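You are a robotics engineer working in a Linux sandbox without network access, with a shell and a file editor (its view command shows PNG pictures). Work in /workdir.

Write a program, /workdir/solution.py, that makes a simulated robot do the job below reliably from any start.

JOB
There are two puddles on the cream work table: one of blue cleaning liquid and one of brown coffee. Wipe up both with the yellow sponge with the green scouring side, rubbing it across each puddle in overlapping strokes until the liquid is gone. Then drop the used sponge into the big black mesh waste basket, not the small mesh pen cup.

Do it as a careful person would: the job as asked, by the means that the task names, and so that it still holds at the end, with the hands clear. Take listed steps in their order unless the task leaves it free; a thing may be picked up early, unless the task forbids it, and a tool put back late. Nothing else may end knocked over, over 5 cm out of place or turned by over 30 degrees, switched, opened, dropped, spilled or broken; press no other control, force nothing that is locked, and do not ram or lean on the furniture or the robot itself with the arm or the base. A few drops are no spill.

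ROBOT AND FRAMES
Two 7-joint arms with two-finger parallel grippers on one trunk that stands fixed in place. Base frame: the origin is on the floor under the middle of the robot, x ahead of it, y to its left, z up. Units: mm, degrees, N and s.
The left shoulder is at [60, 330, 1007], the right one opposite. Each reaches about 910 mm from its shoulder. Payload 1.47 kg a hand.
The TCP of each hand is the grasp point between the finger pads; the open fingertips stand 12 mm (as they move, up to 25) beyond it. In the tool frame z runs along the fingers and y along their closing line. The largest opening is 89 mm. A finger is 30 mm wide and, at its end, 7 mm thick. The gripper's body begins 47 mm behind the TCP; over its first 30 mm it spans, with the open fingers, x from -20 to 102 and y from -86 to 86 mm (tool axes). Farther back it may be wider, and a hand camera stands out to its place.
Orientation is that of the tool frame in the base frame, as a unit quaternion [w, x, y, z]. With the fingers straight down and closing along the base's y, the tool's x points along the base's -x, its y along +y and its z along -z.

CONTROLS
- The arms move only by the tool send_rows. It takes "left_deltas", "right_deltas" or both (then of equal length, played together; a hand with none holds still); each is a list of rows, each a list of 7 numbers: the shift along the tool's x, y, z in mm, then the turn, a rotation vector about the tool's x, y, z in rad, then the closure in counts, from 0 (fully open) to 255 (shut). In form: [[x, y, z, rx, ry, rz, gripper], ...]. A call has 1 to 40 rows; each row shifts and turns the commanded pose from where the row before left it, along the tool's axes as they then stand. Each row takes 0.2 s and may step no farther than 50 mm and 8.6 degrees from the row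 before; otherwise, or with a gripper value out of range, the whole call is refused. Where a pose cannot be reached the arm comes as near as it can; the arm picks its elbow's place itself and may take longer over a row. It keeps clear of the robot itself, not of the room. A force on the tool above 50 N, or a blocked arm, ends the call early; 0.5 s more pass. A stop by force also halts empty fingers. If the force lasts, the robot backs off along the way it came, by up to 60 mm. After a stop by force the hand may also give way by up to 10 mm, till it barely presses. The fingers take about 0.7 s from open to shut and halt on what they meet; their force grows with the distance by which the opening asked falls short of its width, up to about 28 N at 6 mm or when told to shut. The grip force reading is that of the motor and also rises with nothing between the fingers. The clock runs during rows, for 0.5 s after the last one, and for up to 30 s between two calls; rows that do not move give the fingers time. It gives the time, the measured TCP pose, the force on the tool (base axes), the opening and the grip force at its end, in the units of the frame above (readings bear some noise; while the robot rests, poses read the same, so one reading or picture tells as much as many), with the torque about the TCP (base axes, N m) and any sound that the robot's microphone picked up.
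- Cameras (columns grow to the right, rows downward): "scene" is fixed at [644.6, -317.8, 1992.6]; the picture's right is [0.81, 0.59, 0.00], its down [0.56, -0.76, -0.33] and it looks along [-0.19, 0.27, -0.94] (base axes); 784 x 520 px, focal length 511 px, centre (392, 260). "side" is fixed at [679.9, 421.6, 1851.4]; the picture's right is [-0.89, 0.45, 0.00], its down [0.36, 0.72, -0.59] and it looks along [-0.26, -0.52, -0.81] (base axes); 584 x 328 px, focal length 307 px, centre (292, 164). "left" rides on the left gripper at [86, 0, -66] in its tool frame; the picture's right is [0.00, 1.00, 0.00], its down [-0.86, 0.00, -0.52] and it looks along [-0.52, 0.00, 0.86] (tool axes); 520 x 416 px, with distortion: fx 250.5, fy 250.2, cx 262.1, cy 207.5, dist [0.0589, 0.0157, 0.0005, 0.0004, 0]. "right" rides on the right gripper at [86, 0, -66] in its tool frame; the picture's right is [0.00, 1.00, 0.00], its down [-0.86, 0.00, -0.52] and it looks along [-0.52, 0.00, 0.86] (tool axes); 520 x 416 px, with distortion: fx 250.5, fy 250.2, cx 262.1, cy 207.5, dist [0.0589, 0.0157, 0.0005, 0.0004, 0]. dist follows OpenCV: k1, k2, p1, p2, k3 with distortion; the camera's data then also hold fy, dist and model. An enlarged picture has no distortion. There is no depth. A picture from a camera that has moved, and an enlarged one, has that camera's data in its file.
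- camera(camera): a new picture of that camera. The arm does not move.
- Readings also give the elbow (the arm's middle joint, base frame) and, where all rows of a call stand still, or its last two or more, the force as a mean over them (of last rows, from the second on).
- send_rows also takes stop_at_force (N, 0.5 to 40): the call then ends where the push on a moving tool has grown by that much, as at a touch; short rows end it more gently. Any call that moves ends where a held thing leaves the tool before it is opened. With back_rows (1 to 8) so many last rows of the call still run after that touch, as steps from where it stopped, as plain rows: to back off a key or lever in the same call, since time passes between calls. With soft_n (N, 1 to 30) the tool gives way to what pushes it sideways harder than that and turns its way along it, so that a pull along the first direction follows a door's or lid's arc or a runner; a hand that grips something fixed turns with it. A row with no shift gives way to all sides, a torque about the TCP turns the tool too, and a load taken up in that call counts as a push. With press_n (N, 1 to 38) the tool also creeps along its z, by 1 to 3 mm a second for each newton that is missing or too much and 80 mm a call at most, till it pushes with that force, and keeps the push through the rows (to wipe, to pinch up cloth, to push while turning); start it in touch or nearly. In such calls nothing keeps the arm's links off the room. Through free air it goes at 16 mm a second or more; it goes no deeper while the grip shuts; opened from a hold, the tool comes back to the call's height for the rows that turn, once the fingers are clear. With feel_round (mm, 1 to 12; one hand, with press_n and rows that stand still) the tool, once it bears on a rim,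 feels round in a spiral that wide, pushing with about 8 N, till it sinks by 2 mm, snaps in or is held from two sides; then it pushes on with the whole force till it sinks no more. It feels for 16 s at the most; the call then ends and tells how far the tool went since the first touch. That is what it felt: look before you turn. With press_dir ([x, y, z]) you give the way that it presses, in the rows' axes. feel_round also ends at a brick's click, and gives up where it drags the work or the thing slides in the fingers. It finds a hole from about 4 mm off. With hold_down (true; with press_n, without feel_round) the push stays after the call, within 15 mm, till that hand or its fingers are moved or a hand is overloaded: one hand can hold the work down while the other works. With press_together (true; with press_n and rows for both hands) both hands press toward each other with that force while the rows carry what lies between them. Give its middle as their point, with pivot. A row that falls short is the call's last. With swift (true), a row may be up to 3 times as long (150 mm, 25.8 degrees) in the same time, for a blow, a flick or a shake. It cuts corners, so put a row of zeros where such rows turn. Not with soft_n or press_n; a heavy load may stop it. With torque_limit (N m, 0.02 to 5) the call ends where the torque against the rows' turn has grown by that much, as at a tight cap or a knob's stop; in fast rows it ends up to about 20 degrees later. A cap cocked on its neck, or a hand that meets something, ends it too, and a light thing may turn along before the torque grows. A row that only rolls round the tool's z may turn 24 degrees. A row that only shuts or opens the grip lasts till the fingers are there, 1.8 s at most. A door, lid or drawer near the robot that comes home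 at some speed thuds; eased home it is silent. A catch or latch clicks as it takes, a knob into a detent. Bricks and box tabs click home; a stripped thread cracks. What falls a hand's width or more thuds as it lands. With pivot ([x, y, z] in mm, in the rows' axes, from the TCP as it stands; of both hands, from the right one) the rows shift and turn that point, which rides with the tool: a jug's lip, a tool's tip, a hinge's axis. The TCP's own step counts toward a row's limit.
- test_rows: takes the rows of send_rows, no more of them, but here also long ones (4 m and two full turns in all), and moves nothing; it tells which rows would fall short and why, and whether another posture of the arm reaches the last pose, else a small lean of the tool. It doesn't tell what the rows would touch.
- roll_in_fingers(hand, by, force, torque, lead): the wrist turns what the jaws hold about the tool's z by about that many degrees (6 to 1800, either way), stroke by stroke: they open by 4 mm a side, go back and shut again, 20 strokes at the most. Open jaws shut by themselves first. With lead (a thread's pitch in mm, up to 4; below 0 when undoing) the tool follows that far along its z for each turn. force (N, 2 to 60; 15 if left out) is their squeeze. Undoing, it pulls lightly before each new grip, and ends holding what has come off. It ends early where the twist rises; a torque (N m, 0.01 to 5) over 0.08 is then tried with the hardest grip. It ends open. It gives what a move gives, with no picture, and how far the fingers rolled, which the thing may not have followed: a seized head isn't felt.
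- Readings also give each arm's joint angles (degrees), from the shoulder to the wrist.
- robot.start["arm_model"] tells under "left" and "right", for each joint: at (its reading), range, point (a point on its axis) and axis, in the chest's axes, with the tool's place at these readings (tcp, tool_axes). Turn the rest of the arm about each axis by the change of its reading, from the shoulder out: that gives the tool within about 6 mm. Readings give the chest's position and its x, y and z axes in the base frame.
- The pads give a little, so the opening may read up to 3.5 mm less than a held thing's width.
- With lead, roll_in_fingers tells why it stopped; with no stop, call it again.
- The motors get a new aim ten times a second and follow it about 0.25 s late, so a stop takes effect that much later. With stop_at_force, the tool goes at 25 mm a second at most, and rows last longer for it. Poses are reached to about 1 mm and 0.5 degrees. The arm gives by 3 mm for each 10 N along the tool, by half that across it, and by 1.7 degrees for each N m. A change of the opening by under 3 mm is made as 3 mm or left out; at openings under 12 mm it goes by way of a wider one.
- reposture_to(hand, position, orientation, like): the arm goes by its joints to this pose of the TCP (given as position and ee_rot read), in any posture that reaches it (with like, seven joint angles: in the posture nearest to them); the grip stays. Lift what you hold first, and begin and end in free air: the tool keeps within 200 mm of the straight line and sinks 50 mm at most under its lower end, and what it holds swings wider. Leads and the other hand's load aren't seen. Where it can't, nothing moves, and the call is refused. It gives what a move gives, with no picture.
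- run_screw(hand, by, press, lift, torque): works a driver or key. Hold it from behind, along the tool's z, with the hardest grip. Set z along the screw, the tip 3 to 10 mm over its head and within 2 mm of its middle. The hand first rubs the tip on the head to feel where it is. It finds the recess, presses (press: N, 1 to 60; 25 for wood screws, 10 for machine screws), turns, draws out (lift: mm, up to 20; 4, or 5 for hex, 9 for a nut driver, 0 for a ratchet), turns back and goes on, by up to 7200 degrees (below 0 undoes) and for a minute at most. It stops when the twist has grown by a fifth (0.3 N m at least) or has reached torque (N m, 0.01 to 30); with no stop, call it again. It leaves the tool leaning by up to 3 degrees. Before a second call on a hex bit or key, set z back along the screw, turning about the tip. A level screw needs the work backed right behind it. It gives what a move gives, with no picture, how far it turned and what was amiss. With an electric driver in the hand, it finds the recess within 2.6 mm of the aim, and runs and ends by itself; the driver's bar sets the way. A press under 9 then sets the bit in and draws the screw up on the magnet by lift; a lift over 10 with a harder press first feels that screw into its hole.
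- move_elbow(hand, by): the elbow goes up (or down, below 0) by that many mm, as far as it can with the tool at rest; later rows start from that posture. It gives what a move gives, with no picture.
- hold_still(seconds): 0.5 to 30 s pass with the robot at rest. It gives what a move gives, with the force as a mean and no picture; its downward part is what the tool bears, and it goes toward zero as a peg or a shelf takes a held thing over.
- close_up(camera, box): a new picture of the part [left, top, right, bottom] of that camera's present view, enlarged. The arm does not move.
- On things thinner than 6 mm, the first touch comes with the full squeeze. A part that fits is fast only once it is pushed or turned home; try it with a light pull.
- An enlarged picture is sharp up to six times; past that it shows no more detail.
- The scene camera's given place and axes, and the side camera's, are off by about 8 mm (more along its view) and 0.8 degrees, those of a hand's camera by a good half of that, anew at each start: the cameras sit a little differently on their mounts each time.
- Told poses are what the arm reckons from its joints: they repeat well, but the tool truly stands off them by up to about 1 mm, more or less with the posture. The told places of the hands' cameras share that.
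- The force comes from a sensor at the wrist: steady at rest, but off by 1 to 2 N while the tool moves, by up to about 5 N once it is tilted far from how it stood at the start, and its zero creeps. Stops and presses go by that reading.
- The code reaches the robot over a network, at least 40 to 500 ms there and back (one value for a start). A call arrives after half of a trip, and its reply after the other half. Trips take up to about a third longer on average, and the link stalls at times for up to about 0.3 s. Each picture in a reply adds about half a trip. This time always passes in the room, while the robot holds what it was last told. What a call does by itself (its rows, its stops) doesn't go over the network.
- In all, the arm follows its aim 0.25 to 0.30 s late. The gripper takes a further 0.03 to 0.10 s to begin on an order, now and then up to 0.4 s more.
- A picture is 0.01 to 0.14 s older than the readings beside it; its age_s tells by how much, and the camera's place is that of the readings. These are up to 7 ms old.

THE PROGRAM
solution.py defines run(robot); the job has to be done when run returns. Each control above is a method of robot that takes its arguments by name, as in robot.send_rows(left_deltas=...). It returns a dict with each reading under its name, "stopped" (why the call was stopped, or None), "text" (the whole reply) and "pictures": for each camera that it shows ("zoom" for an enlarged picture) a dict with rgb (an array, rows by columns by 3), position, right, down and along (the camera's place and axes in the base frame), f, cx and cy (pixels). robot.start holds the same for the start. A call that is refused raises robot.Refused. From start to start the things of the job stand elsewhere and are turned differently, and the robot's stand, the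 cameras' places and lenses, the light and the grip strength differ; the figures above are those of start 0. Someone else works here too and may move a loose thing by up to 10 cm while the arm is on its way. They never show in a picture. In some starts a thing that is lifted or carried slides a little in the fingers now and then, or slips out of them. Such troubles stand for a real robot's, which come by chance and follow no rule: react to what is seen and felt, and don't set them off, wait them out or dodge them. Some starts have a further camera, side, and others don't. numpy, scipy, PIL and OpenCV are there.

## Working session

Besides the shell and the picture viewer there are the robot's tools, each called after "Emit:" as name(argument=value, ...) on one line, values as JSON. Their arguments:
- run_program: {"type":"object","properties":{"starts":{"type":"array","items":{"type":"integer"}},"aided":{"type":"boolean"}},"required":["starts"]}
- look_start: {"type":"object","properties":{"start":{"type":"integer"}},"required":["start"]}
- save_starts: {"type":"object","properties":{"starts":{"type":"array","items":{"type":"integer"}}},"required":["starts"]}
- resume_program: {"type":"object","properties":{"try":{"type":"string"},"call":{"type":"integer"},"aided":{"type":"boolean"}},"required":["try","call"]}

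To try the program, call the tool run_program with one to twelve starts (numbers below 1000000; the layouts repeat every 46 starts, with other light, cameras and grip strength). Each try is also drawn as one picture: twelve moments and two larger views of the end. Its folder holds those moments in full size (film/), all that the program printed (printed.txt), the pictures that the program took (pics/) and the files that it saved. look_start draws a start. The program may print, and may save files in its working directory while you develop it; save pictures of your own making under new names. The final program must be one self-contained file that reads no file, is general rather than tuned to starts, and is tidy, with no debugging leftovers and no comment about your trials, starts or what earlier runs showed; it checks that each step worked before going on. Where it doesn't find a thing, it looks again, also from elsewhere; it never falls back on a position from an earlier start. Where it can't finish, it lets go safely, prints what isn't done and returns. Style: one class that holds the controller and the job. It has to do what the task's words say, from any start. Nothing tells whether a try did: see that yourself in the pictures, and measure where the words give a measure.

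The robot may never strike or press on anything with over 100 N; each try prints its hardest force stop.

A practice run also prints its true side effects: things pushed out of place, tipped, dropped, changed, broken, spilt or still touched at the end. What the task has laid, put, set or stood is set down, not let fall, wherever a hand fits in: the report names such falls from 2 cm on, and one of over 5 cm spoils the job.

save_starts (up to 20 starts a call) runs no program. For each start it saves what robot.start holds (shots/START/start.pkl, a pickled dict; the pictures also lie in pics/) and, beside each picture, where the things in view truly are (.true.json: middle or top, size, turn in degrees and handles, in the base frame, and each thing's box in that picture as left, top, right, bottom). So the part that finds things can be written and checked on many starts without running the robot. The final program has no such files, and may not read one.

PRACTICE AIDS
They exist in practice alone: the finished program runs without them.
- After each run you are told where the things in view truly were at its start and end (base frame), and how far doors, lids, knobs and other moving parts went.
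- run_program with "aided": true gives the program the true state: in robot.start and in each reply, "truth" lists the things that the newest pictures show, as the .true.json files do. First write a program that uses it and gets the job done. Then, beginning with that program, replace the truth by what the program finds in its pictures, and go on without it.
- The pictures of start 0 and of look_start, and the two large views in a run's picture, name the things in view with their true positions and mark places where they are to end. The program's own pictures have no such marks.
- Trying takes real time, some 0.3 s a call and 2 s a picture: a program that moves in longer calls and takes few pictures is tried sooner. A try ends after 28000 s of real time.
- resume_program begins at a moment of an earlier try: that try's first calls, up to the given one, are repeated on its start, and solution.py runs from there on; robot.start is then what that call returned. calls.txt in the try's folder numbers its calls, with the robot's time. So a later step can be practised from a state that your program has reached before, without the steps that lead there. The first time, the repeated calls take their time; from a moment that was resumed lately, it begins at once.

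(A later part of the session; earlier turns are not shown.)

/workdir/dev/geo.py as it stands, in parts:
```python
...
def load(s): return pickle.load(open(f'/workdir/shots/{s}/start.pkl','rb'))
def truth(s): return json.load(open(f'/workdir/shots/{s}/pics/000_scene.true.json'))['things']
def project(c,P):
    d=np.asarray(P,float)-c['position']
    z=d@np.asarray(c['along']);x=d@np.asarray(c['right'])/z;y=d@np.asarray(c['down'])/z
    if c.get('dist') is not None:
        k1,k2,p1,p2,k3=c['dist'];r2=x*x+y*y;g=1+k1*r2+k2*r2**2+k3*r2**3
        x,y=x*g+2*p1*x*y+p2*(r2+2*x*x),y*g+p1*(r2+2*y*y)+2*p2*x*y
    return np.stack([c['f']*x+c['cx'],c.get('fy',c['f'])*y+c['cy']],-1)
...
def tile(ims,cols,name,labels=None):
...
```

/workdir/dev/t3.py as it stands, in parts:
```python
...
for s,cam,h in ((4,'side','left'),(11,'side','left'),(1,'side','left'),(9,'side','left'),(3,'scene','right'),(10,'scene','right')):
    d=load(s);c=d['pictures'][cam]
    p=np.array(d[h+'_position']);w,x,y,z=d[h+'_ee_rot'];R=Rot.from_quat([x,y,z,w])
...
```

View /workdir/view/a.png

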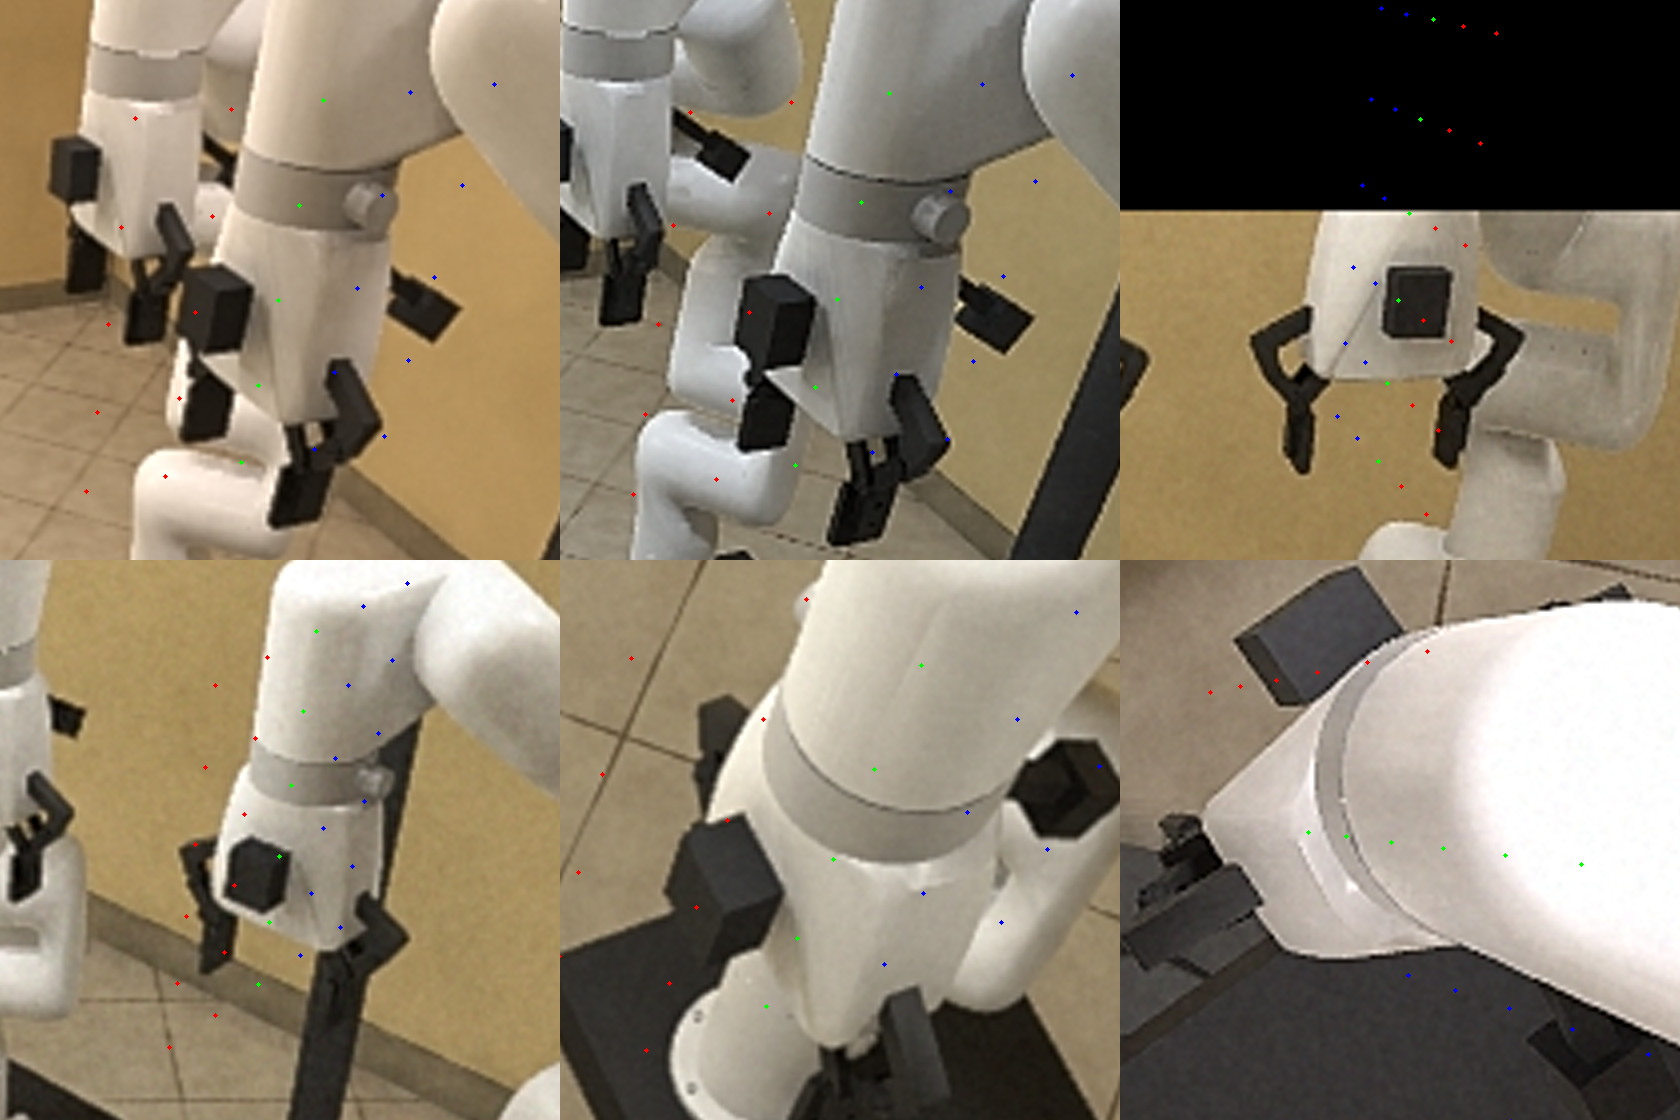

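```bash
cd /workdir; cat > dev/main.py <<'E'
"""Wipe up the blue and the brown puddle with the sponge, then drop it into the waste basket.

The hand works leaning outward from its shoulder with its camera on top. That lengthens
its reach and lets the camera look straight down. A hand's attitude is a heading (the way
the fingers point, seen from above) and a lean (from the vertical). Units: mm, degrees, N.
"""
import cv2
import numpy as np
from scipy.spatial.transform import Rotation

UP = np.array([0.0, 0.0, 1.0])

# The things of the job.
SPONGE_LENGTH, SPONGE_WIDTH, SPONGE_HEIGHT = 90.0, 60.0, 32.0
BASKET_FOOT, BASKET_RIM, BASKET_HEIGHT = 100.0, 130.0, 290.0
LIQUIDS = ("blue", "coffee")

# The robot.
OPENING, COUNTS_PER_MM = 89.0, 2.97
TIP_OPEN, TIP_CLOSED, FINGER_HALF_WIDTH = 12.0, 23.5, 15.0
WRIST_BACK, WRIST_OFFSET, WRIST_RADIUS, WRIST_REACH = 247.0, 76.0, 80.0, 630.0
HAND_BALLS = np.array([  # x, y, z in the tool frame and radius
    [86, 0, -70, 26], [0, 48, -50, 27], [0, -48, -50, 27],
    [0, 0, -100, 62], [0, 0, -170, 50], [0, 0, -240, 55]], float)

# The way of working.
SQUEEZE = 0.68       # share of its width that the sponge is pinched to
TIP_GAP = 7.0        # fingertips above the sponge's underside
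PRESS = 6.0          # push on the table while rubbing
LANE_STEP = 12.0     # sideways step between strokes
CARRY = 85.0         # heights of the TCP above the table
HOVER = 140.0
SURVEY = BASKET_HEIGHT + 50.0
MARGIN = 12.0        # least room kept between the hand and the basket
MAP_CELL, MAP_HALF = 2.0, 500.0
MIN_ROUNDS, MAX_ROUNDS = 2, 5
MAX_SETBACKS = 12


class SpillCleaner:
    """Moves the arms, reads the pictures and does the job."""

    def __init__(self, robot):
        self.robot = robot
        self.state = robot.start
        chest = np.array(self.state["chest position"])
        self.shoulders = {side: chest + model["point"][0]
                          for side, model in self.state["arm_model"].items()}
        self.closure = {"left": 0, "right": 0}
        self.hand, self.idle = "left", "right"
        self.lean = 25.0
        self.table = None          # height of the table top
        self.table_felt = False
        self.basket = None         # x, y of its axis
        self.offsets = {}          # correction of each watching camera, on the table
        self.puddles = {}          # outline of each liquid as first seen
        self.centre = None         # middle of the work area
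        self.room = None           # map of the distance to anything but bare table
        self.grip_view = None      # the freshly gripped sponge in the hand's picture
        self.rounds = dict.fromkeys(LIQUIDS, 0)
        self.wiped = set()
        self.binned = False

    # ------------------------------------------------------------------ geometry

    @staticmethod
    def axes(heading):
        """Level unit vectors along a heading and to its left."""
        cos, sin = np.cos(np.radians(heading)), np.sin(np.radians(heading))
        return np.array([cos, sin]), np.array([-sin, cos])

    @staticmethod
    def attitude(heading, lean):
        """The tool's orientation for a heading and a lean."""
        return Rotation.from_euler("ZYX", [heading, -lean, 180.0], degrees=True)

    def bearing(self, point, hand=None):
        """Heading from a hand's shoulder to a point."""
        dx, dy = point[:2] - self.shoulders[hand or self.hand][:2]
        return float(np.degrees(np.arctan2(dy, dx)))

    def above(self, xy, height):
        return np.array([xy[0], xy[1], self.table + height])

    def tip_drop(self, tip):
        """How far the lowest corner of a leaning finger lies below the TCP."""
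        lean = np.radians(self.lean)
        return tip * np.cos(lean) + FINGER_HALF_WIDTH * np.sin(lean)

    def grip_height(self):
        """Height of the TCP when the held sponge lies on the table."""
        return self.tip_drop(TIP_CLOSED) + TIP_GAP

    def wrist(self, position, heading, lean):
        """Where the wrist joint stands for a pose of the working hand."""
        along = self.attitude(heading, lean).apply(UP)
        back = position - WRIST_BACK * along
        inward = self.shoulders[self.hand] - back
        inward -= (inward @ along) * along
        return back + WRIST_OFFSET * inward / np.linalg.norm(inward)

    def reaches(self, position, heading, lean):
        span = self.wrist(position, heading, lean) - self.shoulders[self.hand]
        return np.linalg.norm(span) < WRIST_REACH

    def hand_balls(self, position, heading, spread=0.0):
        """Balls (x, y, z, radius) round the sponge's corners, the hand and the wrist."""
        ahead, left = self.axes(heading)
        balls = [[*(position[:2] + a * ahead + b * left), position[2] - 20.0, 12.0]
                 for a in (-31.0, 39.0) for b in (-19.0 - spread, 19.0 + spread)]
        turn = self.attitude(heading, self.lean)
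        for x, y, z, radius in HAND_BALLS:
            balls.append([*(position + turn.apply([x, y + np.sign(y) * spread, z])), radius])
        balls.append([*self.wrist(position, heading, self.lean), WRIST_RADIUS])
        return np.array(balls)

    def basket_gap(self, balls):
        """Least distance from any of the balls to the basket."""
        height = balls[:, 2] - self.table
        wall = np.interp(height, [0.0, BASKET_HEIGHT], [BASKET_FOOT, BASKET_RIM])
        aside = np.linalg.norm(balls[:, :2] - self.basket, axis=1) - wall
        over = height - BASKET_HEIGHT
        gap = np.where(over > 0, np.hypot(np.maximum(aside, 0.0), over), aside)
        return float(np.min(gap - balls[:, 3]))

    def room_at(self, xy):
        """Distance from points on the table to its edge or to anything standing on it."""
        cell = np.rint((np.asarray(xy) - self.centre + MAP_HALF) / MAP_CELL).astype(int)
        cell = np.clip(cell, 0, len(self.room) - 1)
        return self.room[cell[..., 0], cell[..., 1]]

    def clearance(self, position, heading):
        """Room round the hand with the sponge, to the basket and to things on the table."""
        balls = self.hand_balls(position, heading)
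        low = balls[:7]
        return min(self.basket_gap(balls), float(np.min(self.room_at(low[:, :2]) - low[:, 3])))

    # ------------------------------------------------------------------ motion

    def position(self, hand=None):
        return np.array(self.state[f"{hand or self.hand}_position"], float)

    def orientation(self, hand=None):
        w, x, y, z = self.state[f"{hand or self.hand}_ee_rot"]
        return Rotation.from_quat([x, y, z, w])

    def angles(self, hand=None):
        """Heading and lean of a hand, the heading taken within half a turn of its arm."""
        heading, pitch, _ = self.orientation(hand).as_euler("ZYX", degrees=True)
        outward = self.bearing(self.position(hand), hand)
        return outward + (heading - outward + 180.0) % 360.0 - 180.0, -pitch

    def rows(self, points, heading=None, lean=None, step=40.0, hand=None):
        """Rows along straight lines through the points, turning on the way to the first."""
        hand = hand or self.hand
        position, turn = self.position(hand), self.orientation(hand)
        now = np.array([*position, *self.angles(hand)])
        goal_angles = [now[3] if heading is None else heading, now[4] if lean is None else lean]
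        rows = []
        for point in points:
            goal = np.array([*point, *goal_angles])
            change = goal - now
            count = int(np.ceil(max(np.linalg.norm(change[:3]) / step,
                                    np.linalg.norm(change[3:]) / 7.0, 1.0)))
            for pose in np.linspace(now, goal, count + 1)[1:]:
                next_turn = self.attitude(*pose[3:])
                row = [*turn.inv().apply(pose[:3] - position),
                       *(turn.inv() * next_turn).as_rotvec(), self.closure[hand]]
                rows.append([float(value) for value in row])
                position, turn = pose[:3], next_turn
            now = goal
        return rows

    def play(self, rows, hand=None, **options):
        """Send rows; returns why they were stopped, or None."""
        for first in range(0, len(rows), 40):
            deltas = {f"{hand or self.hand}_deltas": rows[first:first + 40]}
            self.state = self.robot.send_rows(**deltas, **options)
            if self.state["stopped"]:
                return self.state["stopped"]
        return None

    def move(self, *points, heading=None, lean=None, step=40.0, hand=None):
        """Go through free air and make sure that the hand arrives."""
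        for _ in range(2):
            stopped = self.play(self.rows(points, heading, lean, step, hand), hand)
            if stopped:
                raise InterruptedError(stopped)
            points = points[-1:]
            if np.linalg.norm(self.position(hand) - points[0]) < 8.0:
                return
        raise InterruptedError("the hand fell short of its goal")

    def rise_to(self, height):
        """Go straight up to a height above the table, if the hand is below it."""
        if self.position()[2] < self.table + height - 5.0:
            self.move(self.above(self.position(), height))

    def feel_down(self, height, force, step):
        """Sink toward a height above the table; returns whether something was touched."""
        rows = self.rows([self.above(self.position(), height)], step=step)
        return self.play(rows, stop_at_force=force) is not None

    def set_opening(self, width):
        self.closure[self.hand] = int(np.clip((OPENING - width) * COUNTS_PER_MM, 0, 255))
        self.play([[0.0] * 6 + [self.closure[self.hand]]] * 2)

    # ------------------------------------------------------------------ pictures

    def look(self, camera):
        return self.read(self.robot.camera(camera=camera)["pictures"][camera])

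    def watch(self):
        """New pictures from the cameras that don't ride on the working hand."""
        return {name: self.look(name) for name in self.robot.start["pictures"]
                if name != self.hand}

    @staticmethod
    def read(picture):
        """The picture with its colours relative to the table's, and a mask for each colour."""
        rgb = cv2.GaussianBlur(picture["rgb"].astype(np.float32), (0, 0), 0.8) + 2.0
        sample = rgb[::4, ::4].reshape(-1, 3)
        light = sample.mean(axis=1)
        bright = light > 0.6 * np.percentile(light, 97)
        pale = bright & (sample.min(axis=1) > 0.62 * sample.max(axis=1))
        colour = rgb / np.median(sample[pale if pale.any() else bright], axis=0)
        red, green, blue = colour.transpose(2, 0, 1)
        masks = {
            "table": (green > 0.66) & (abs(green / red - 1) < 0.08) & (abs(blue / green - 1) < 0.2),
            "blue": (green > 1.11 * red) & (blue > 1.05 * green) & (green > 0.5),
            "coffee": ((red > 1.4 * green) & (red < 2.5 * green) & (blue < 0.62 * green)
                       & (red > 0.25) & (red < 0.68)),
            "green": (green > 1.25 * red) & (green > 1.15 * blue) & (green > 0.12),
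            "yellow": ((red < 1.4 * green) & (green < 1.25 * red) & (blue < 0.6 * green)
                       & (green > 0.2)),
        }
        masks["sponge"] = masks["green"] | masks["yellow"]
        return {**picture, "colour": colour, "masks": masks}

    @staticmethod
    def project(view, points):
        """Pixels of points in the base frame."""
        offset = np.asarray(points) - view["position"]
        depth = np.maximum(offset @ view["along"], 1.0)
        x, y = offset @ view["right"] / depth, offset @ view["down"] / depth
        k1, k2, p1, p2, k3 = view.get("dist", np.zeros(5))
        r2 = x * x + y * y
        radial = 1 + r2 * (k1 + r2 * (k2 + r2 * k3))
        x, y = (x * radial + 2 * p1 * x * y + p2 * (r2 + 2 * x * x),
                y * radial + 2 * p2 * x * y + p1 * (r2 + 2 * y * y))
        return np.stack([view["f"] * x + view["cx"] - 0.5,
                         view.get("fy", view["f"]) * y + view["cy"] - 0.5], axis=-1)

    @staticmethod
    def on_plane(view, pixels, z):
        """x, y where the pixels' rays meet the level plane at z."""
        lens = np.array([[view["f"], 0, view["cx"] - 0.5],
                         [0, view.get("fy", view["f"]), view["cy"] - 0.5], [0, 0, 1]])
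        flat = cv2.undistortPoints(np.asarray(pixels, float).reshape(-1, 1, 2), lens,
                                   np.asarray(view.get("dist", np.zeros(5)), float))[:, 0]
        rays = flat @ np.array([view["right"], view["down"]]) + view["along"]
        reach = (z - view["position"][2]) / np.minimum(rays[:, 2:], -1e-3)
        return view["position"][:2] + reach * rays[:, :2]

    @staticmethod
    def grid(centre, half, cell):
        """x, y of the cells of a square map; x runs down its rows."""
        ticks = np.arange(-half, half + cell / 2, cell)
        return np.stack(np.meshgrid(ticks, ticks, indexing="ij"), axis=-1) + centre

    def from_above(self, view, layer, grid, z, outside=0.0):
        """A layer of a picture, laid out over the cells of a map at height z."""
        pixels = self.project(view, np.dstack([grid, np.full(grid.shape[:2], z)]))
        pixels = np.clip(pixels, -10, 5000).astype(np.float32)
        return cv2.remap(layer.astype(np.float32), pixels[..., 0], pixels[..., 1],
                         cv2.INTER_LINEAR, borderValue=(outside,) * 3)

    @staticmethod
    def patches(view, kind):
        """Outlines, in pixels, of patches of a colour that lie wholly in view on the table."""
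        disc = cv2.getStructuringElement(cv2.MORPH_ELLIPSE, (5, 5))
        mask = cv2.morphologyEx(view["masks"][kind].astype(np.uint8), cv2.MORPH_CLOSE, disc)
        found = []
        for contour in cv2.findContours(mask, cv2.RETR_EXTERNAL, cv2.CHAIN_APPROX_NONE)[0]:
            hull = cv2.convexHull(contour)
            area = cv2.contourArea(hull)
            cut = (hull.min() < 1) or np.any(hull[:, 0].max(axis=0) > np.flip(mask.shape) - 2)
            if area < 30 or cut or cv2.contourArea(contour) < 0.55 * area:
                continue
            inner = cv2.fillConvexPoly(np.zeros_like(mask), hull, 1)
            inner = cv2.dilate(inner, disc, iterations=1 + int(np.sqrt(area) / 25))
            ring = cv2.dilate(inner, disc, iterations=2 + int(np.sqrt(area) / 25)) > inner
            if view["masks"]["table"][ring].mean() > (0.6 if kind in LIQUIDS else 0.25):
                found.append(hull[:, 0].astype(float))
        return found

    @staticmethod
    def middle(outline):
        moments = cv2.moments(outline.astype(np.float32))
        return np.array([moments["m10"], moments["m01"]]) / moments["m00"]

    # ------------------------------------------------------------------ finding things

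    def find_table(self, views, heights, tolerance):
        """The height at which the views agree best on the puddles and the sponge."""
        score = np.zeros(len(heights))
        for kind, lift in (("blue", 0.0), ("coffee", 0.0), ("green", SPONGE_HEIGHT)):
            tracks = []
            for index, view in enumerate(views):
                for patch in self.patches(view, kind):
                    low, high = (self.middle(self.on_plane(view, patch, z + lift))
                                 for z in heights[[0, -1]])
                    tracks.append((index, np.linspace(low, high, len(heights))))
            for index, track in tracks:
                for other_index, other in tracks:
                    if other_index > index:
                        miss = np.linalg.norm(track - other, axis=1)
                        score += np.exp(-0.5 * (miss / tolerance) ** 2)
        return float(heights[np.argmax(score)]) if score.max() > 0.8 else None

    def find_puddle(self, views, liquid, near=None):
        """Outline of a puddle, as the view that shows most of it has it, or None."""
        outlines = [self.on_plane(view, patch, self.table)
                    for view in views for patch in self.patches(view, liquid)]
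        areas = [cv2.contourArea(outline.astype(np.float32)) for outline in outlines]
        sightings = [(self.middle(outline), area, outline)
                     for outline, area in zip(outlines, areas) if 500 < area < 20000]
        if near is not None:
            sightings = [seen for seen in sightings if np.linalg.norm(seen[0] - near) < 70.0]

        def support(sighting):
            agreeing = sum(np.linalg.norm(sighting[0] - seen[0]) < 50.0 for seen in sightings)
            return agreeing, sighting[1]

        return max(sightings, key=support)[2] if sightings else None

    def find_sponge(self, view, close=False):
        """Middle, heading and width of the sponge on the table, or None.

        From afar its green top is measured; close by, or if that doesn't show, all of it.
        """
        for kind in ("sponge",) if close else ("green", "sponge"):
            best, least = None, 1.0
            for patch in self.patches(view, kind):
                outline = self.on_plane(view, patch, self.table + SPONGE_HEIGHT)
                middle, sides, angle = cv2.minAreaRect(outline.astype(np.float32))
                width, length = sorted(sides)
                if not (70 < length < 135 and 25 < width < 95):
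                    continue
                inside = cv2.fillConvexPoly(np.zeros(view["rgb"].shape[:2], np.uint8),
                                            patch.astype(np.int32), 1) > 0
                red, green, _ = np.median(view["colour"][inside], axis=0)
                misfit = abs(length / SPONGE_LENGTH - 1) + 0.5 * abs(width / SPONGE_WIDTH - 1)
                if misfit < least and red < 1.25 * green:
                    heading = angle if sides[0] > sides[1] else angle + 90.0
                    best, least = (np.array(middle), heading, width), misfit
            if best:
                return best
        return None

    def basket_evidence(self, view, grid, cell):
        """For each cell of a map, how well the view shows the basket's rim and floor there."""
        size = int(BASKET_RIM / cell) + 2
        radius = np.linalg.norm(self.grid(np.zeros(2), size * cell, cell), axis=-1)
        light = view["colour"].mean(axis=2)
        top = self.from_above(view, light, grid, self.table + BASKET_HEIGHT - 4.0, np.nan)
        foot = self.from_above(view, light, grid, self.table + 4.0, np.nan)
        around = cv2.morphologyEx(np.nan_to_num(top, nan=1.0), cv2.MORPH_CLOSE,
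                                  np.ones((int(24 / cell) | 1,) * 2, np.uint8))
        wire = np.clip(2.0 * (1.0 - top / around), 0.0, 1.0) * (top < 0.5)

        def mean_over(layer, shape):
            return cv2.filter2D(np.nan_to_num(layer).astype(np.float32), -1,
                                shape.astype(np.float32) / shape.sum(),
                                borderType=cv2.BORDER_CONSTANT)

        rim = mean_over(wire, abs(radius - (BASKET_RIM - 4.0)) < max(3.0, 0.6 * cell))
        return rim * mean_over(foot < 0.55, radius < BASKET_FOOT - 10.0)

    def find_basket(self, views):
        """x, y of the basket's axis from named views, or None."""
        cell = 4.0
        grid = self.grid(self.centre, 760.0, cell)
        evidence = sum(self.basket_evidence(view, grid - self.offsets.get(name, 0.0), cell)
                       for name, view in views.items())
        smooth = cv2.GaussianBlur(evidence, (0, 0), 8.0 / cell)
        peak = np.unravel_index(np.argmax(smooth), smooth.shape)
        return (grid[peak], smooth[peak])
E
cat > dev/t4.py <<'E'
from geo import *
import main,time,types
np.set_printoptions(precision=1,suppress=True,linewidth=200)
for s in range(20):
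    d=load(s);sp,bk=truth(s)
    j=main.SpillCleaner(types.SimpleNamespace(start=d))
    t=time.time()
    V={k:j.read(p) for k,p in d['pictures'].items()}
    z=j.find_table(list(V.values()),np.arange(500,1100,2.),20)
    z3=j.find_table([V[k] for k in ('scene','left','right')],np.arange(500,1100,2.),20)
    j.table=847
    P={l:j.find_puddle(V.values(),l) for l in main.LIQUIDS}
    j.centre=np.mean([j.middle(p) for p in P.values()],0)
    print(s,z,z3,[j.middle(p) for p in P.values()],'n',[[len(j.patches(v,k)) for k in ('blue','coffee','green')] for v in V.values()],end=' ')
    print('sp',[None if (r:=j.find_sponge(v)) is None else int(np.linalg.norm(r[0]-sp['centre'][:2])) for v in V.values()],end=' ')
    print('bk',[(int(np.linalg.norm((r:=j.find_basket({k:v}))[0]-bk['centre'][:2])),round(float(r[1]),2)) for k,v in V.items()],round(time.time()-t,1))
E
cd dev; python3 t4.py
```

```text
0 836.0 822.0 [array([585.8,  19.8]), array([705.1, 178.6])] n [[1, 1, 2], [1, 1, 4], [1, 1, 1], [1, 0, 3]] sp [15, 14, 6, 4] bk [(8, 0.28), (19, 0.4), (15, 0.31), (5, 0.45)] 0.5
1 846.0 838.0 [array([563.7,  20.4]), array([694.4, 168.1])] n [[1, 1, 3], [1, 1, 3], [1, 1, 1], [1, 1, 1]] sp [10, 6, 8, 3] bk [(3, 0.22), (13, 0.44), (16, 0.26), (3, 0.39)] 0.4
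2 856.0 858.0 [array([613.1,  26.7]), array([736.6, 196.5])] n [[1, 1, 1], [1, 1, 5], [1, 1, 1], [1, 1, 1]] sp [16, 8, 5, 11] bk [(18, 0.23), (9, 0.49), (10, 0.28), (7, 0.2)] 0.4
3 852.0 862.0 [array([612.9, -33.8]), array([731.7, 125. ])] n [[1, 1, 3], [1, 1, 6], [1, 1, 1], [1, 1, 1]] sp [8, 9, 7, 6] bk [(3, 0.32), (2, 0.46), (27, 0.23), (9, 0.24)] 0.4
4 848.0 840.0 [array([625.7, -27.7]), array([743.8, 130.3])] n [[1, 1, 2], [1, 1, 4], [1, 1, 2], [1, 0, 3]] sp [5, 3, 10, 4] bk [(7, 0.29), (5, 0.45), (12, 0.25), (8, 0.5)] 0.4
5 834.0 816.0 [array([638.4,  37.7]), array([758.4, 194. ])] n [[1, 1, 1], [1, 1, 3], [1, 1, 1], [2, 1, 1]] sp [25, 3, 12, 11] bk [(28, 0.35), (7, 0.48), (22, 0.29), (4, 0.32)] 0.4
6 840.0 838.0 [array([663., -40.]), array([792.7, 130.7])] n [[1, 1, 1], [1, 0, 4], [1, 1, 1], [1, 1, 1]] sp [8, 15, 5, 4] bk [(1, 0.23), (25, 0.38), (7, 0.24), (23, 0.47)] 0.4
7 848.0 862.0 [array([557.6,  17.6]), array([677.4, 173.9])] n [[1, 1, 1], [1, 1, 4], [1, 1, 1], [1, 1, 1]] sp [11, 4, 3, 2] bk [(10, 0.35), (17, 0.41), (23, 0.32), (13, 0.21)] 0.4
8 846.0 840.0 [array([581.4,  73. ]), array([703. , 228.6])] n [[1, 1, 1], [1, 1, 4], [1, 1, 1], [1, 1, 0]] sp [12, 5, 7, 19] bk [(9, 0.26), (10, 0.43), (2, 0.28), (232, 0.17)] 0.4
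9 844.0 840.0 [array([573.6,  23.7]), array([694.8, 174.1])] n [[1, 1, 4], [1, 1, 4], [1, 1, 1], [1, 1, 3]] sp [7, 1, 9, 12] bk [(6, 0.29), (5, 0.51), (27, 0.28), (10, 0.51)] 0.4
10 832.0 826.0 [array([684.7,  -2.3]), array([804.2, 154.2])] n [[1, 1, 2], [1, 1, 5], [1, 1, 1], [1, 1, 1]] sp [28, 10, 13, 23] bk [(18, 0.33), (7, 0.4), (24, 0.28), (12, 0.15)] 0.5
11 850.0 850.0 [array([614.9,   5.2]), array([734.7, 164.4])] n [[1, 1, 1], [1, 1, 5], [1, 1, 1], [0, 0, 1]] sp [16, 6, 2, None] bk [(13, 0.3), (11, 0.42), (22, 0.3), (23, 0.45)] 0.4
12 848.0 842.0 [array([629.6,  80.6]), array([749.4, 238.4])] n [[1, 1, 1], [1, 1, 5], [1, 1, 1], [1, 1, 3]] sp [13, 7, 6, 6] bk [(376, 0.13), (7, 0.46), (6, 0.24), (15, 0.49)] 0.3
13 848.0 842.0 [array([622.9, -29.9]), array([742.6, 124.2])] n [[1, 1, 1], [1, 1, 4], [1, 1, 1], [1, 1, 3]] sp [6, 5, 4, 7] bk [(6, 0.26), (4, 0.5), (15, 0.24), (9, 0.58)] 0.3
14 844.0 846.0 [array([671. ,  11.7]), array([782.7, 172.9])] n [[1, 1, 2], [1, 1, 5], [1, 1, 1], [1, 1, 1]] sp [7, 11, 3, 9] bk [(2, 0.18), (21, 0.44), (26, 0.3), (8, 0.26)] 0.3
15 848.0 850.0 [array([571.3, -29.4]), array([686.3, 136.6])] n [[1, 1, 3], [1, 1, 4], [1, 1, 1], [1, 1, 2]] sp [9, 2, 0, 1] bk [(17, 0.41), (2, 0.44), (19, 0.21), (7, 0.37)] 0.5
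16 850.0 860.0 [array([558.6,  84.1]), array([677.8, 244.2])] n [[1, 1, 2], [1, 1, 4], [1, 1, 1], [1, 1, 1]] sp [21, 15, 6, 3] bk [(13, 0.24), (7, 0.49), (28, 0.32), (4, 0.61)] 0.4
17 840.0 838.0 [array([628.5, -25.1]), array([743.7, 113. ])] n [[1, 1, 1], [1, 1, 4], [1, 1, 1], [1, 1, 5]] sp [17, 12, 7, 11] bk [(9, 0.17), (11, 0.4), (25, 0.3), (23, 0.48)] 0.3
18 856.0 868.0 [array([557.7,  33.7]), array([678.3, 192.2])] n [[1, 1, 2], [1, 1, 4], [1, 1, 1], [1, 1, 1]] sp [19, 5, 4, 6] bk [(15, 0.23), (2, 0.48), (14, 0.2), (22, 0.25)] 0.3
19 854.0 862.0 [array([605.6,   7.1]), array([723.8, 161.2])] n [[1, 1, 2], [1, 1, 6], [1, 1, 1], [1, 1, 1]] sp [22, 3, 2, 8] bk [(19, 0.28), (5, 0.47), (30, 0.27), (26, 0.21)] 0.5
```

```bash
cd /workdir/dev; cat > t5.py <<'E'
from geo import *
import main,time,types
ims=[]
for s,cam in ((12,'scene'),(14,'scene'),(17,'scene'),(15,'scene'),(3,'right'),(3,'left')):
    d=load(s);sp,bk=truth(s)
    j=main.SpillCleaner(types.SimpleNamespace(start=d));j.table=847
    v=j.read(d['pictures'][cam]);g=j.grid(np.array(bk['centre'][:2]),180,1.5)
    light=v['colour'].mean(2)
    top=j.from_above(v,light,g,847+286);foot=j.from_above(v,light,g,851)
    for im,r in ((top,126),(foot,100)):
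        im=cv2.cvtColor(np.clip(im*200,0,255).astype(np.uint8),cv2.COLOR_GRAY2RGB);cv2.ellipse(im,(120,120),(int(r/1.5),)*2,0,0,90,(255,0,0));cv2.ellipse(im,(120,120),(int(r/1.5),)*2,0,180,270,(255,0,0));ims.append(im)
    a=np.linspace(0,6.28,100)
    print(s,cam,'foot',np.percentile(foot[80:160,80:160],[10,50,90]).round(2))
tile(ims,6,'/workdir/view/a.png')
E
python3 t5.py
```

```text
12 scene foot [0.48 0.54 0.58]
14 scene foot [0.46 0.52 0.56]
17 scene foot [0.47 0.52 0.57]
15 scene foot [0.3  0.34 0.39]
3 right foot [0.38 0.4  0.43]
3 left foot [0.29 0.32 0.35]
```

View /workdir/view/a.png

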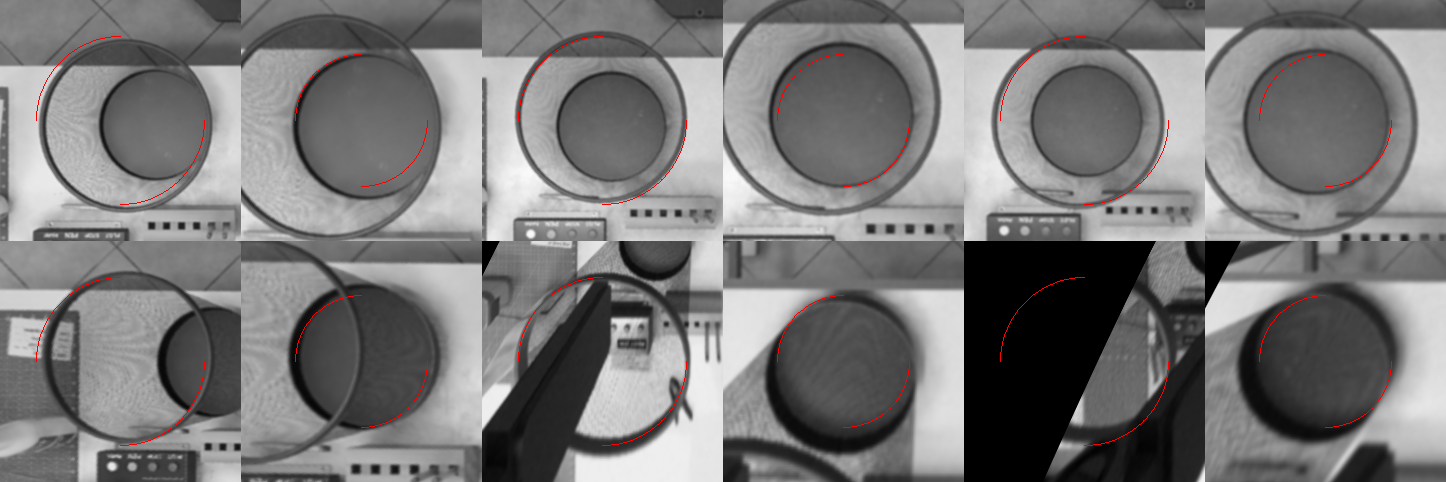

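```bash
cd /workdir/dev; python3 - <<'E'
s=open('main.py').read()
s=s.replace("BASKET_FOOT, BASKET_RIM, BASKET_HEIGHT = 100.0,","BASKET_FOOT, BASKET_RIM, BASKET_HEIGHT = 105.0,")
s=s.replace("wire = np.clip(2.0 * (1.0 - top / around), 0.0, 1.0) * (top < 0.5)","wire = np.clip(4.0 * (1.0 - top / around), 0.0, 1.0) * (top < 0.62)")
s=s.replace("mean_over(foot < 0.55, radius < BASKET_FOOT - 10.0)","mean_over(foot < 0.68, radius < BASKET_FOOT - 10.0) ** 2")
open('main.py','w').write(s)
E
cat > t6.py <<'E'
from geo import *
import main,time,types
np.set_printoptions(precision=1,suppress=True,linewidth=200)
for s in range(20):
    d=load(s);sp,bk=truth(s)
    j=main.SpillCleaner(types.SimpleNamespace(start=d));j.table=847
    V={k:j.read(p) for k,p in d['pictures'].items()}
    g=j.grid(np.array([650,100.]),760,4.);out=[]
    E={k:cv2.GaussianBlur(j.basket_evidence(v,g,4.),(0,0),1.5) for k,v in V.items()}
    E['all']=sum(E.values())/len(E)
    dist=np.linalg.norm(g-bk['centre'][:2],axis=-1)
    for k,e in E.items():
        p=np.unravel_index(np.argmax(e),e.shape)
        out.append((k[:2],int(dist[p]),round(float(e[dist<40].max()),2),round(float(e[dist>60].max()),2)))
    print(s,out)
E
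python3 t6.py
```

```text
0 [('sc', 9, 0.51, 0.31), ('ri', 15, 0.56, 0.28), ('le', 12, 0.41, 0.32), ('si', 5, 0.67, 0.33), ('al', 3, 0.42, 0.23)]
1 [('sc', 2, 0.39, 0.3), ('ri', 11, 0.6, 0.36), ('le', 368, 0.33, 0.36), ('si', 2, 0.58, 0.25), ('al', 6, 0.42, 0.2)]
2 [('sc', 14, 0.55, 0.3), ('ri', 8, 0.68, 0.3), ('le', 10, 0.36, 0.31), ('si', 8, 0.31, 0.22), ('al', 7, 0.42, 0.2)]
3 [('sc', 5, 0.56, 0.26), ('ri', 5, 0.67, 0.32), ('le', 25, 0.29, 0.27), ('si', 11, 0.42, 0.29), ('al', 1, 0.43, 0.2)]
4 [('sc', 8, 0.51, 0.27), ('ri', 5, 0.65, 0.35), ('le', 13, 0.32, 0.28), ('si', 5, 0.75, 0.28), ('al', 3, 0.51, 0.18)]
5 [('sc', 28, 0.58, 0.3), ('ri', 8, 0.67, 0.29), ('le', 22, 0.36, 0.29), ('si', 2, 0.54, 0.28), ('al', 2, 0.4, 0.2)]
6 [('sc', 2, 0.5, 0.26), ('ri', 23, 0.55, 0.33), ('le', 384, 0.3, 0.34), ('si', 21, 0.69, 0.26), ('al', 7, 0.34, 0.21)]
7 [('sc', 13, 0.62, 0.24), ('ri', 17, 0.59, 0.34), ('le', 23, 0.42, 0.36), ('si', 16, 0.35, 0.21), ('al', 15, 0.44, 0.21)]
8 [('sc', 7, 0.46, 0.3), ('ri', 10, 0.63, 0.28), ('le', 2, 0.38, 0.33), ('si', 232, 0.1, 0.32), ('al', 4, 0.34, 0.21)]
9 [('sc', 6, 0.51, 0.28), ('ri', 2, 0.69, 0.35), ('le', 28, 0.35, 0.31), ('si', 11, 0.79, 0.26), ('al', 6, 0.49, 0.18)]
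10 [('sc', 18, 0.6, 0.35), ('ri', 6, 0.55, 0.28), ('le', 24, 0.37, 0.31), ('si', 306, 0.21, 0.23), ('al', 6, 0.35, 0.21)]
11 [('sc', 14, 0.55, 0.28), ('ri', 10, 0.56, 0.31), ('le', 18, 0.4, 0.32), ('si', 27, 0.71, 0.27), ('al', 23, 0.44, 0.19)]
12 [('sc', 13, 0.45, 0.25), ('ri', 8, 0.63, 0.33), ('le', 343, 0.31, 0.34), ('si', 12, 0.72, 0.3), ('al', 12, 0.5, 0.22)]
13 [('sc', 6, 0.47, 0.33), ('ri', 2, 0.66, 0.38), ('le', 16, 0.3, 0.29), ('si', 7, 0.81, 0.34), ('al', 7, 0.53, 0.25)]
14 [('sc', 6, 0.46, 0.28), ('ri', 18, 0.58, 0.31), ('le', 26, 0.37, 0.35), ('si', 11, 0.5, 0.22), ('al', 6, 0.36, 0.23)]
15 [('sc', 15, 0.64, 0.29), ('ri', 1, 0.62, 0.34), ('le', 18, 0.29, 0.29), ('si', 9, 0.56, 0.16), ('al', 11, 0.45, 0.18)]
16 [('sc', 13, 0.51, 0.29), ('ri', 7, 0.65, 0.32), ('le', 24, 0.41, 0.3), ('si', 7, 0.84, 0.24), ('al', 4, 0.5, 0.22)]
17 [('sc', 8, 0.5, 0.24), ('ri', 11, 0.61, 0.28), ('le', 23, 0.37, 0.28), ('si', 23, 0.72, 0.27), ('al', 14, 0.36, 0.18)]
18 [('sc', 14, 0.6, 0.25), ('ri', 2, 0.69, 0.34), ('le', 365, 0.27, 0.28), ('si', 22, 0.42, 0.26), ('al', 6, 0.43, 0.18)]
19 [('sc', 17, 0.48, 0.22), ('ri', 4, 0.67, 0.3), ('le', 30, 0.34, 0.31), ('si', 7, 0.39, 0.25), ('al', 8, 0.42, 0.2)]
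```

```bash
cd /workdir/dev; python3 - <<'E'
s=open('main.py').read()
a=s.index("    def basket_evidence");b=s.index("    def find_basket")
s=s[:a]+'''    def basket_evidence(self, view, grid, cell):
        """For each cell of a map, how well the view shows the basket's rim and floor there."""
        light = view["colour"].mean(axis=2)
        top = self.from_above(view, light, grid, self.table + BASKET_HEIGHT - 4.0)
        foot = self.from_above(view, light, grid, self.table + 4.0, outside=1.0)

        def seen_at(offset):
            shift = np.array([[1, 0, -offset[1] / cell], [0, 1, -offset[0] / cell]])
            return cv2.warpAffine(top, shift, top.shape)

        rim = np.zeros_like(top)
        headings = np.arange(0.0, 360.0, 10.0)
        for heading in headings:
            outward = self.axes(heading)[0]
            inside, wire, outside = (seen_at((BASKET_RIM + out) * outward) for out in (-15, -4, 7))
            contrast = 1.0 - (wire + 0.01) / (np.minimum(inside, outside) + 0.01)
            rim += np.clip(6.0 * contrast - 0.3, 0.0, 1.0) * (wire > 0) / len(headings)
        span = 2 * int(0.9 * BASKET_FOOT / cell) + 1
        disc = cv2.getStructuringElement(cv2.MORPH_ELLIPSE, (span, span)).astype(np.float32)
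        return rim * cv2.filter2D((foot < 0.68).astype(np.float32), -1, disc / disc.sum()) ** 2

'''+s[b:]
open('main.py','w').write(s)
E
time python3 t6.py
```

```text
0 [('sc', 9, 0.34, 0.11), ('ri', 15, 0.35, 0.1), ('le', 12, 0.18, 0.11), ('si', 5, 0.45, 0.09), ('al', 3, 0.24, 0.07)]
1 [('sc', 6, 0.28, 0.09), ('ri', 11, 0.29, 0.13), ('le', 15, 0.15, 0.1), ('si', 2, 0.28, 0.05), ('al', 2, 0.21, 0.06)]
2 [('sc', 14, 0.36, 0.12), ('ri', 8, 0.41, 0.13), ('le', 7, 0.15, 0.12), ('si', 4, 0.15, 0.06), ('al', 7, 0.22, 0.06)]
3 [('sc', 5, 0.39, 0.11), ('ri', 5, 0.38, 0.13), ('le', 25, 0.12, 0.11), ('si', 11, 0.29, 0.09), ('al', 1, 0.24, 0.06)]
4 [('sc', 5, 0.41, 0.12), ('ri', 8, 0.36, 0.13), ('le', 13, 0.19, 0.13), ('si', 5, 0.43, 0.13), ('al', 5, 0.3, 0.06)]
5 [('sc', 28, 0.38, 0.12), ('ri', 8, 0.42, 0.12), ('le', 18, 0.15, 0.1), ('si', 6, 0.34, 0.09), ('al', 4, 0.21, 0.07)]
6 [('sc', 2, 0.39, 0.11), ('ri', 27, 0.28, 0.13), ('le', 2, 0.13, 0.13), ('si', 24, 0.37, 0.05), ('al', 2, 0.19, 0.06)]
7 [('sc', 13, 0.43, 0.11), ('ri', 15, 0.31, 0.13), ('le', 18, 0.18, 0.1), ('si', 8, 0.13, 0.04), ('al', 15, 0.22, 0.06)]
8 [('sc', 10, 0.31, 0.1), ('ri', 10, 0.39, 0.11), ('le', 4, 0.15, 0.11), ('si', 234, 0.02, 0.04), ('al', 6, 0.17, 0.05)]
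9 [('sc', 6, 0.38, 0.1), ('ri', 2, 0.39, 0.13), ('le', 25, 0.21, 0.1), ('si', 11, 0.53, 0.09), ('al', 6, 0.28, 0.07)]
10 [('sc', 18, 0.34, 0.11), ('ri', 10, 0.3, 0.13), ('le', 262, 0.13, 0.14), ('si', 6, 0.09, 0.04), ('al', 15, 0.15, 0.07)]
11 [('sc', 14, 0.45, 0.1), ('ri', 12, 0.31, 0.14), ('le', 14, 0.16, 0.14), ('si', 27, 0.41, 0.1), ('al', 22, 0.2, 0.07)]
12 [('sc', 10, 0.32, 0.09), ('ri', 8, 0.39, 0.16), ('le', 253, 0.1, 0.12), ('si', 12, 0.46, 0.1), ('al', 12, 0.29, 0.07)]
13 [('sc', 6, 0.35, 0.12), ('ri', 5, 0.38, 0.15), ('le', 14, 0.13, 0.12), ('si', 10, 0.5, 0.09), ('al', 7, 0.3, 0.09)]
14 [('sc', 6, 0.44, 0.11), ('ri', 22, 0.29, 0.14), ('le', 260, 0.12, 0.16), ('si', 8, 0.35, 0.08), ('al', 2, 0.2, 0.07)]
15 [('sc', 15, 0.39, 0.11), ('ri', 1, 0.34, 0.13), ('le', 20, 0.12, 0.11), ('si', 9, 0.28, 0.04), ('al', 11, 0.19, 0.06)]
16 [('sc', 13, 0.41, 0.11), ('ri', 6, 0.32, 0.12), ('le', 20, 0.15, 0.13), ('si', 7, 0.5, 0.05), ('al', 10, 0.24, 0.08)]
17 [('sc', 8, 0.42, 0.1), ('ri', 11, 0.37, 0.12), ('le', 22, 0.19, 0.13), ('si', 25, 0.38, 0.05), ('al', 14, 0.18, 0.08)]
18 [('sc', 17, 0.44, 0.1), ('ri', 2, 0.37, 0.12), ('le', 15, 0.11, 0.1), ('si', 6, 0.27, 0.09), ('al', 6, 0.22, 0.05)]
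19 [('sc', 17, 0.34, 0.08), ('ri', 4, 0.41, 0.14), ('le', 4, 0.12, 0.11), ('si', 7, 0.23, 0.08), ('al', 8, 0.24, 0.07)]
real	0m12.029s
user	0m15.141s
sys	0m1.470s
```

```bash
cd /workdir/dev; sed -i 's/(0,0),1.5)/(0,0),0.6)/' t6.py; python3 t6.py | sed "s/, ('al.*//"
```

```text
0 [('sc', 9, 0.55, 0.17), ('ri', 19, 0.49, 0.14), ('le', 8, 0.29, 0.16), ('si', 5, 0.73, 0.14)
1 [('sc', 2, 0.44, 0.14), ('ri', 14, 0.35, 0.18), ('le', 14, 0.22, 0.14), ('si', 2, 0.42, 0.08)
2 [('sc', 14, 0.6, 0.18), ('ri', 8, 0.65, 0.19), ('le', 7, 0.22, 0.17), ('si', 2, 0.24, 0.07)
3 [('sc', 5, 0.65, 0.18), ('ri', 5, 0.6, 0.18), ('le', 17, 0.18, 0.16), ('si', 7, 0.43, 0.13)
4 [('sc', 5, 0.65, 0.16), ('ri', 8, 0.56, 0.19), ('le', 10, 0.31, 0.17), ('si', 5, 0.68, 0.2)
5 [('sc', 25, 0.58, 0.16), ('ri', 8, 0.66, 0.17), ('le', 18, 0.2, 0.17), ('si', 6, 0.53, 0.13)
6 [('sc', 2, 0.57, 0.16), ('ri', 27, 0.37, 0.19), ('le', 2, 0.2, 0.19), ('si', 26, 0.43, 0.07)
7 [('sc', 13, 0.68, 0.16), ('ri', 13, 0.36, 0.19), ('le', 18, 0.26, 0.15), ('si', 19, 0.18, 0.07)
8 [('sc', 7, 0.49, 0.14), ('ri', 6, 0.57, 0.16), ('le', 4, 0.22, 0.16), ('si', 234, 0.03, 0.07)
9 [('sc', 6, 0.63, 0.15), ('ri', 2, 0.63, 0.19), ('le', 22, 0.32, 0.15), ('si', 11, 0.87, 0.14)
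10 [('sc', 18, 0.55, 0.13), ('ri', 10, 0.46, 0.18), ('le', 19, 0.21, 0.18), ('si', 6, 0.13, 0.08)
11 [('sc', 14, 0.68, 0.13), ('ri', 12, 0.45, 0.18), ('le', 12, 0.23, 0.18), ('si', 27, 0.54, 0.13)
12 [('sc', 10, 0.52, 0.13), ('ri', 8, 0.61, 0.21), ('le', 6, 0.17, 0.17), ('si', 12, 0.72, 0.14)
13 [('sc', 6, 0.53, 0.18), ('ri', 5, 0.62, 0.21), ('le', 14, 0.19, 0.17), ('si', 10, 0.82, 0.12)
14 [('sc', 6, 0.72, 0.16), ('ri', 22, 0.4, 0.2), ('le', 262, 0.18, 0.22), ('si', 11, 0.56, 0.12)
15 [('sc', 15, 0.62, 0.17), ('ri', 1, 0.52, 0.2), ('le', 20, 0.17, 0.15), ('si', 9, 0.46, 0.06)
16 [('sc', 13, 0.69, 0.15), ('ri', 7, 0.41, 0.17), ('le', 13, 0.2, 0.16), ('si', 7, 0.82, 0.07)
17 [('sc', 8, 0.66, 0.14), ('ri', 11, 0.59, 0.18), ('le', 22, 0.28, 0.18), ('si', 25, 0.55, 0.08)
18 [('sc', 17, 0.7, 0.13), ('ri', 2, 0.61, 0.16), ('le', 20, 0.17, 0.14), ('si', 6, 0.41, 0.13)
19 [('sc', 17, 0.49, 0.12), ('ri', 4, 0.66, 0.2), ('le', 10, 0.18, 0.16), ('si', 7, 0.38, 0.13)
```

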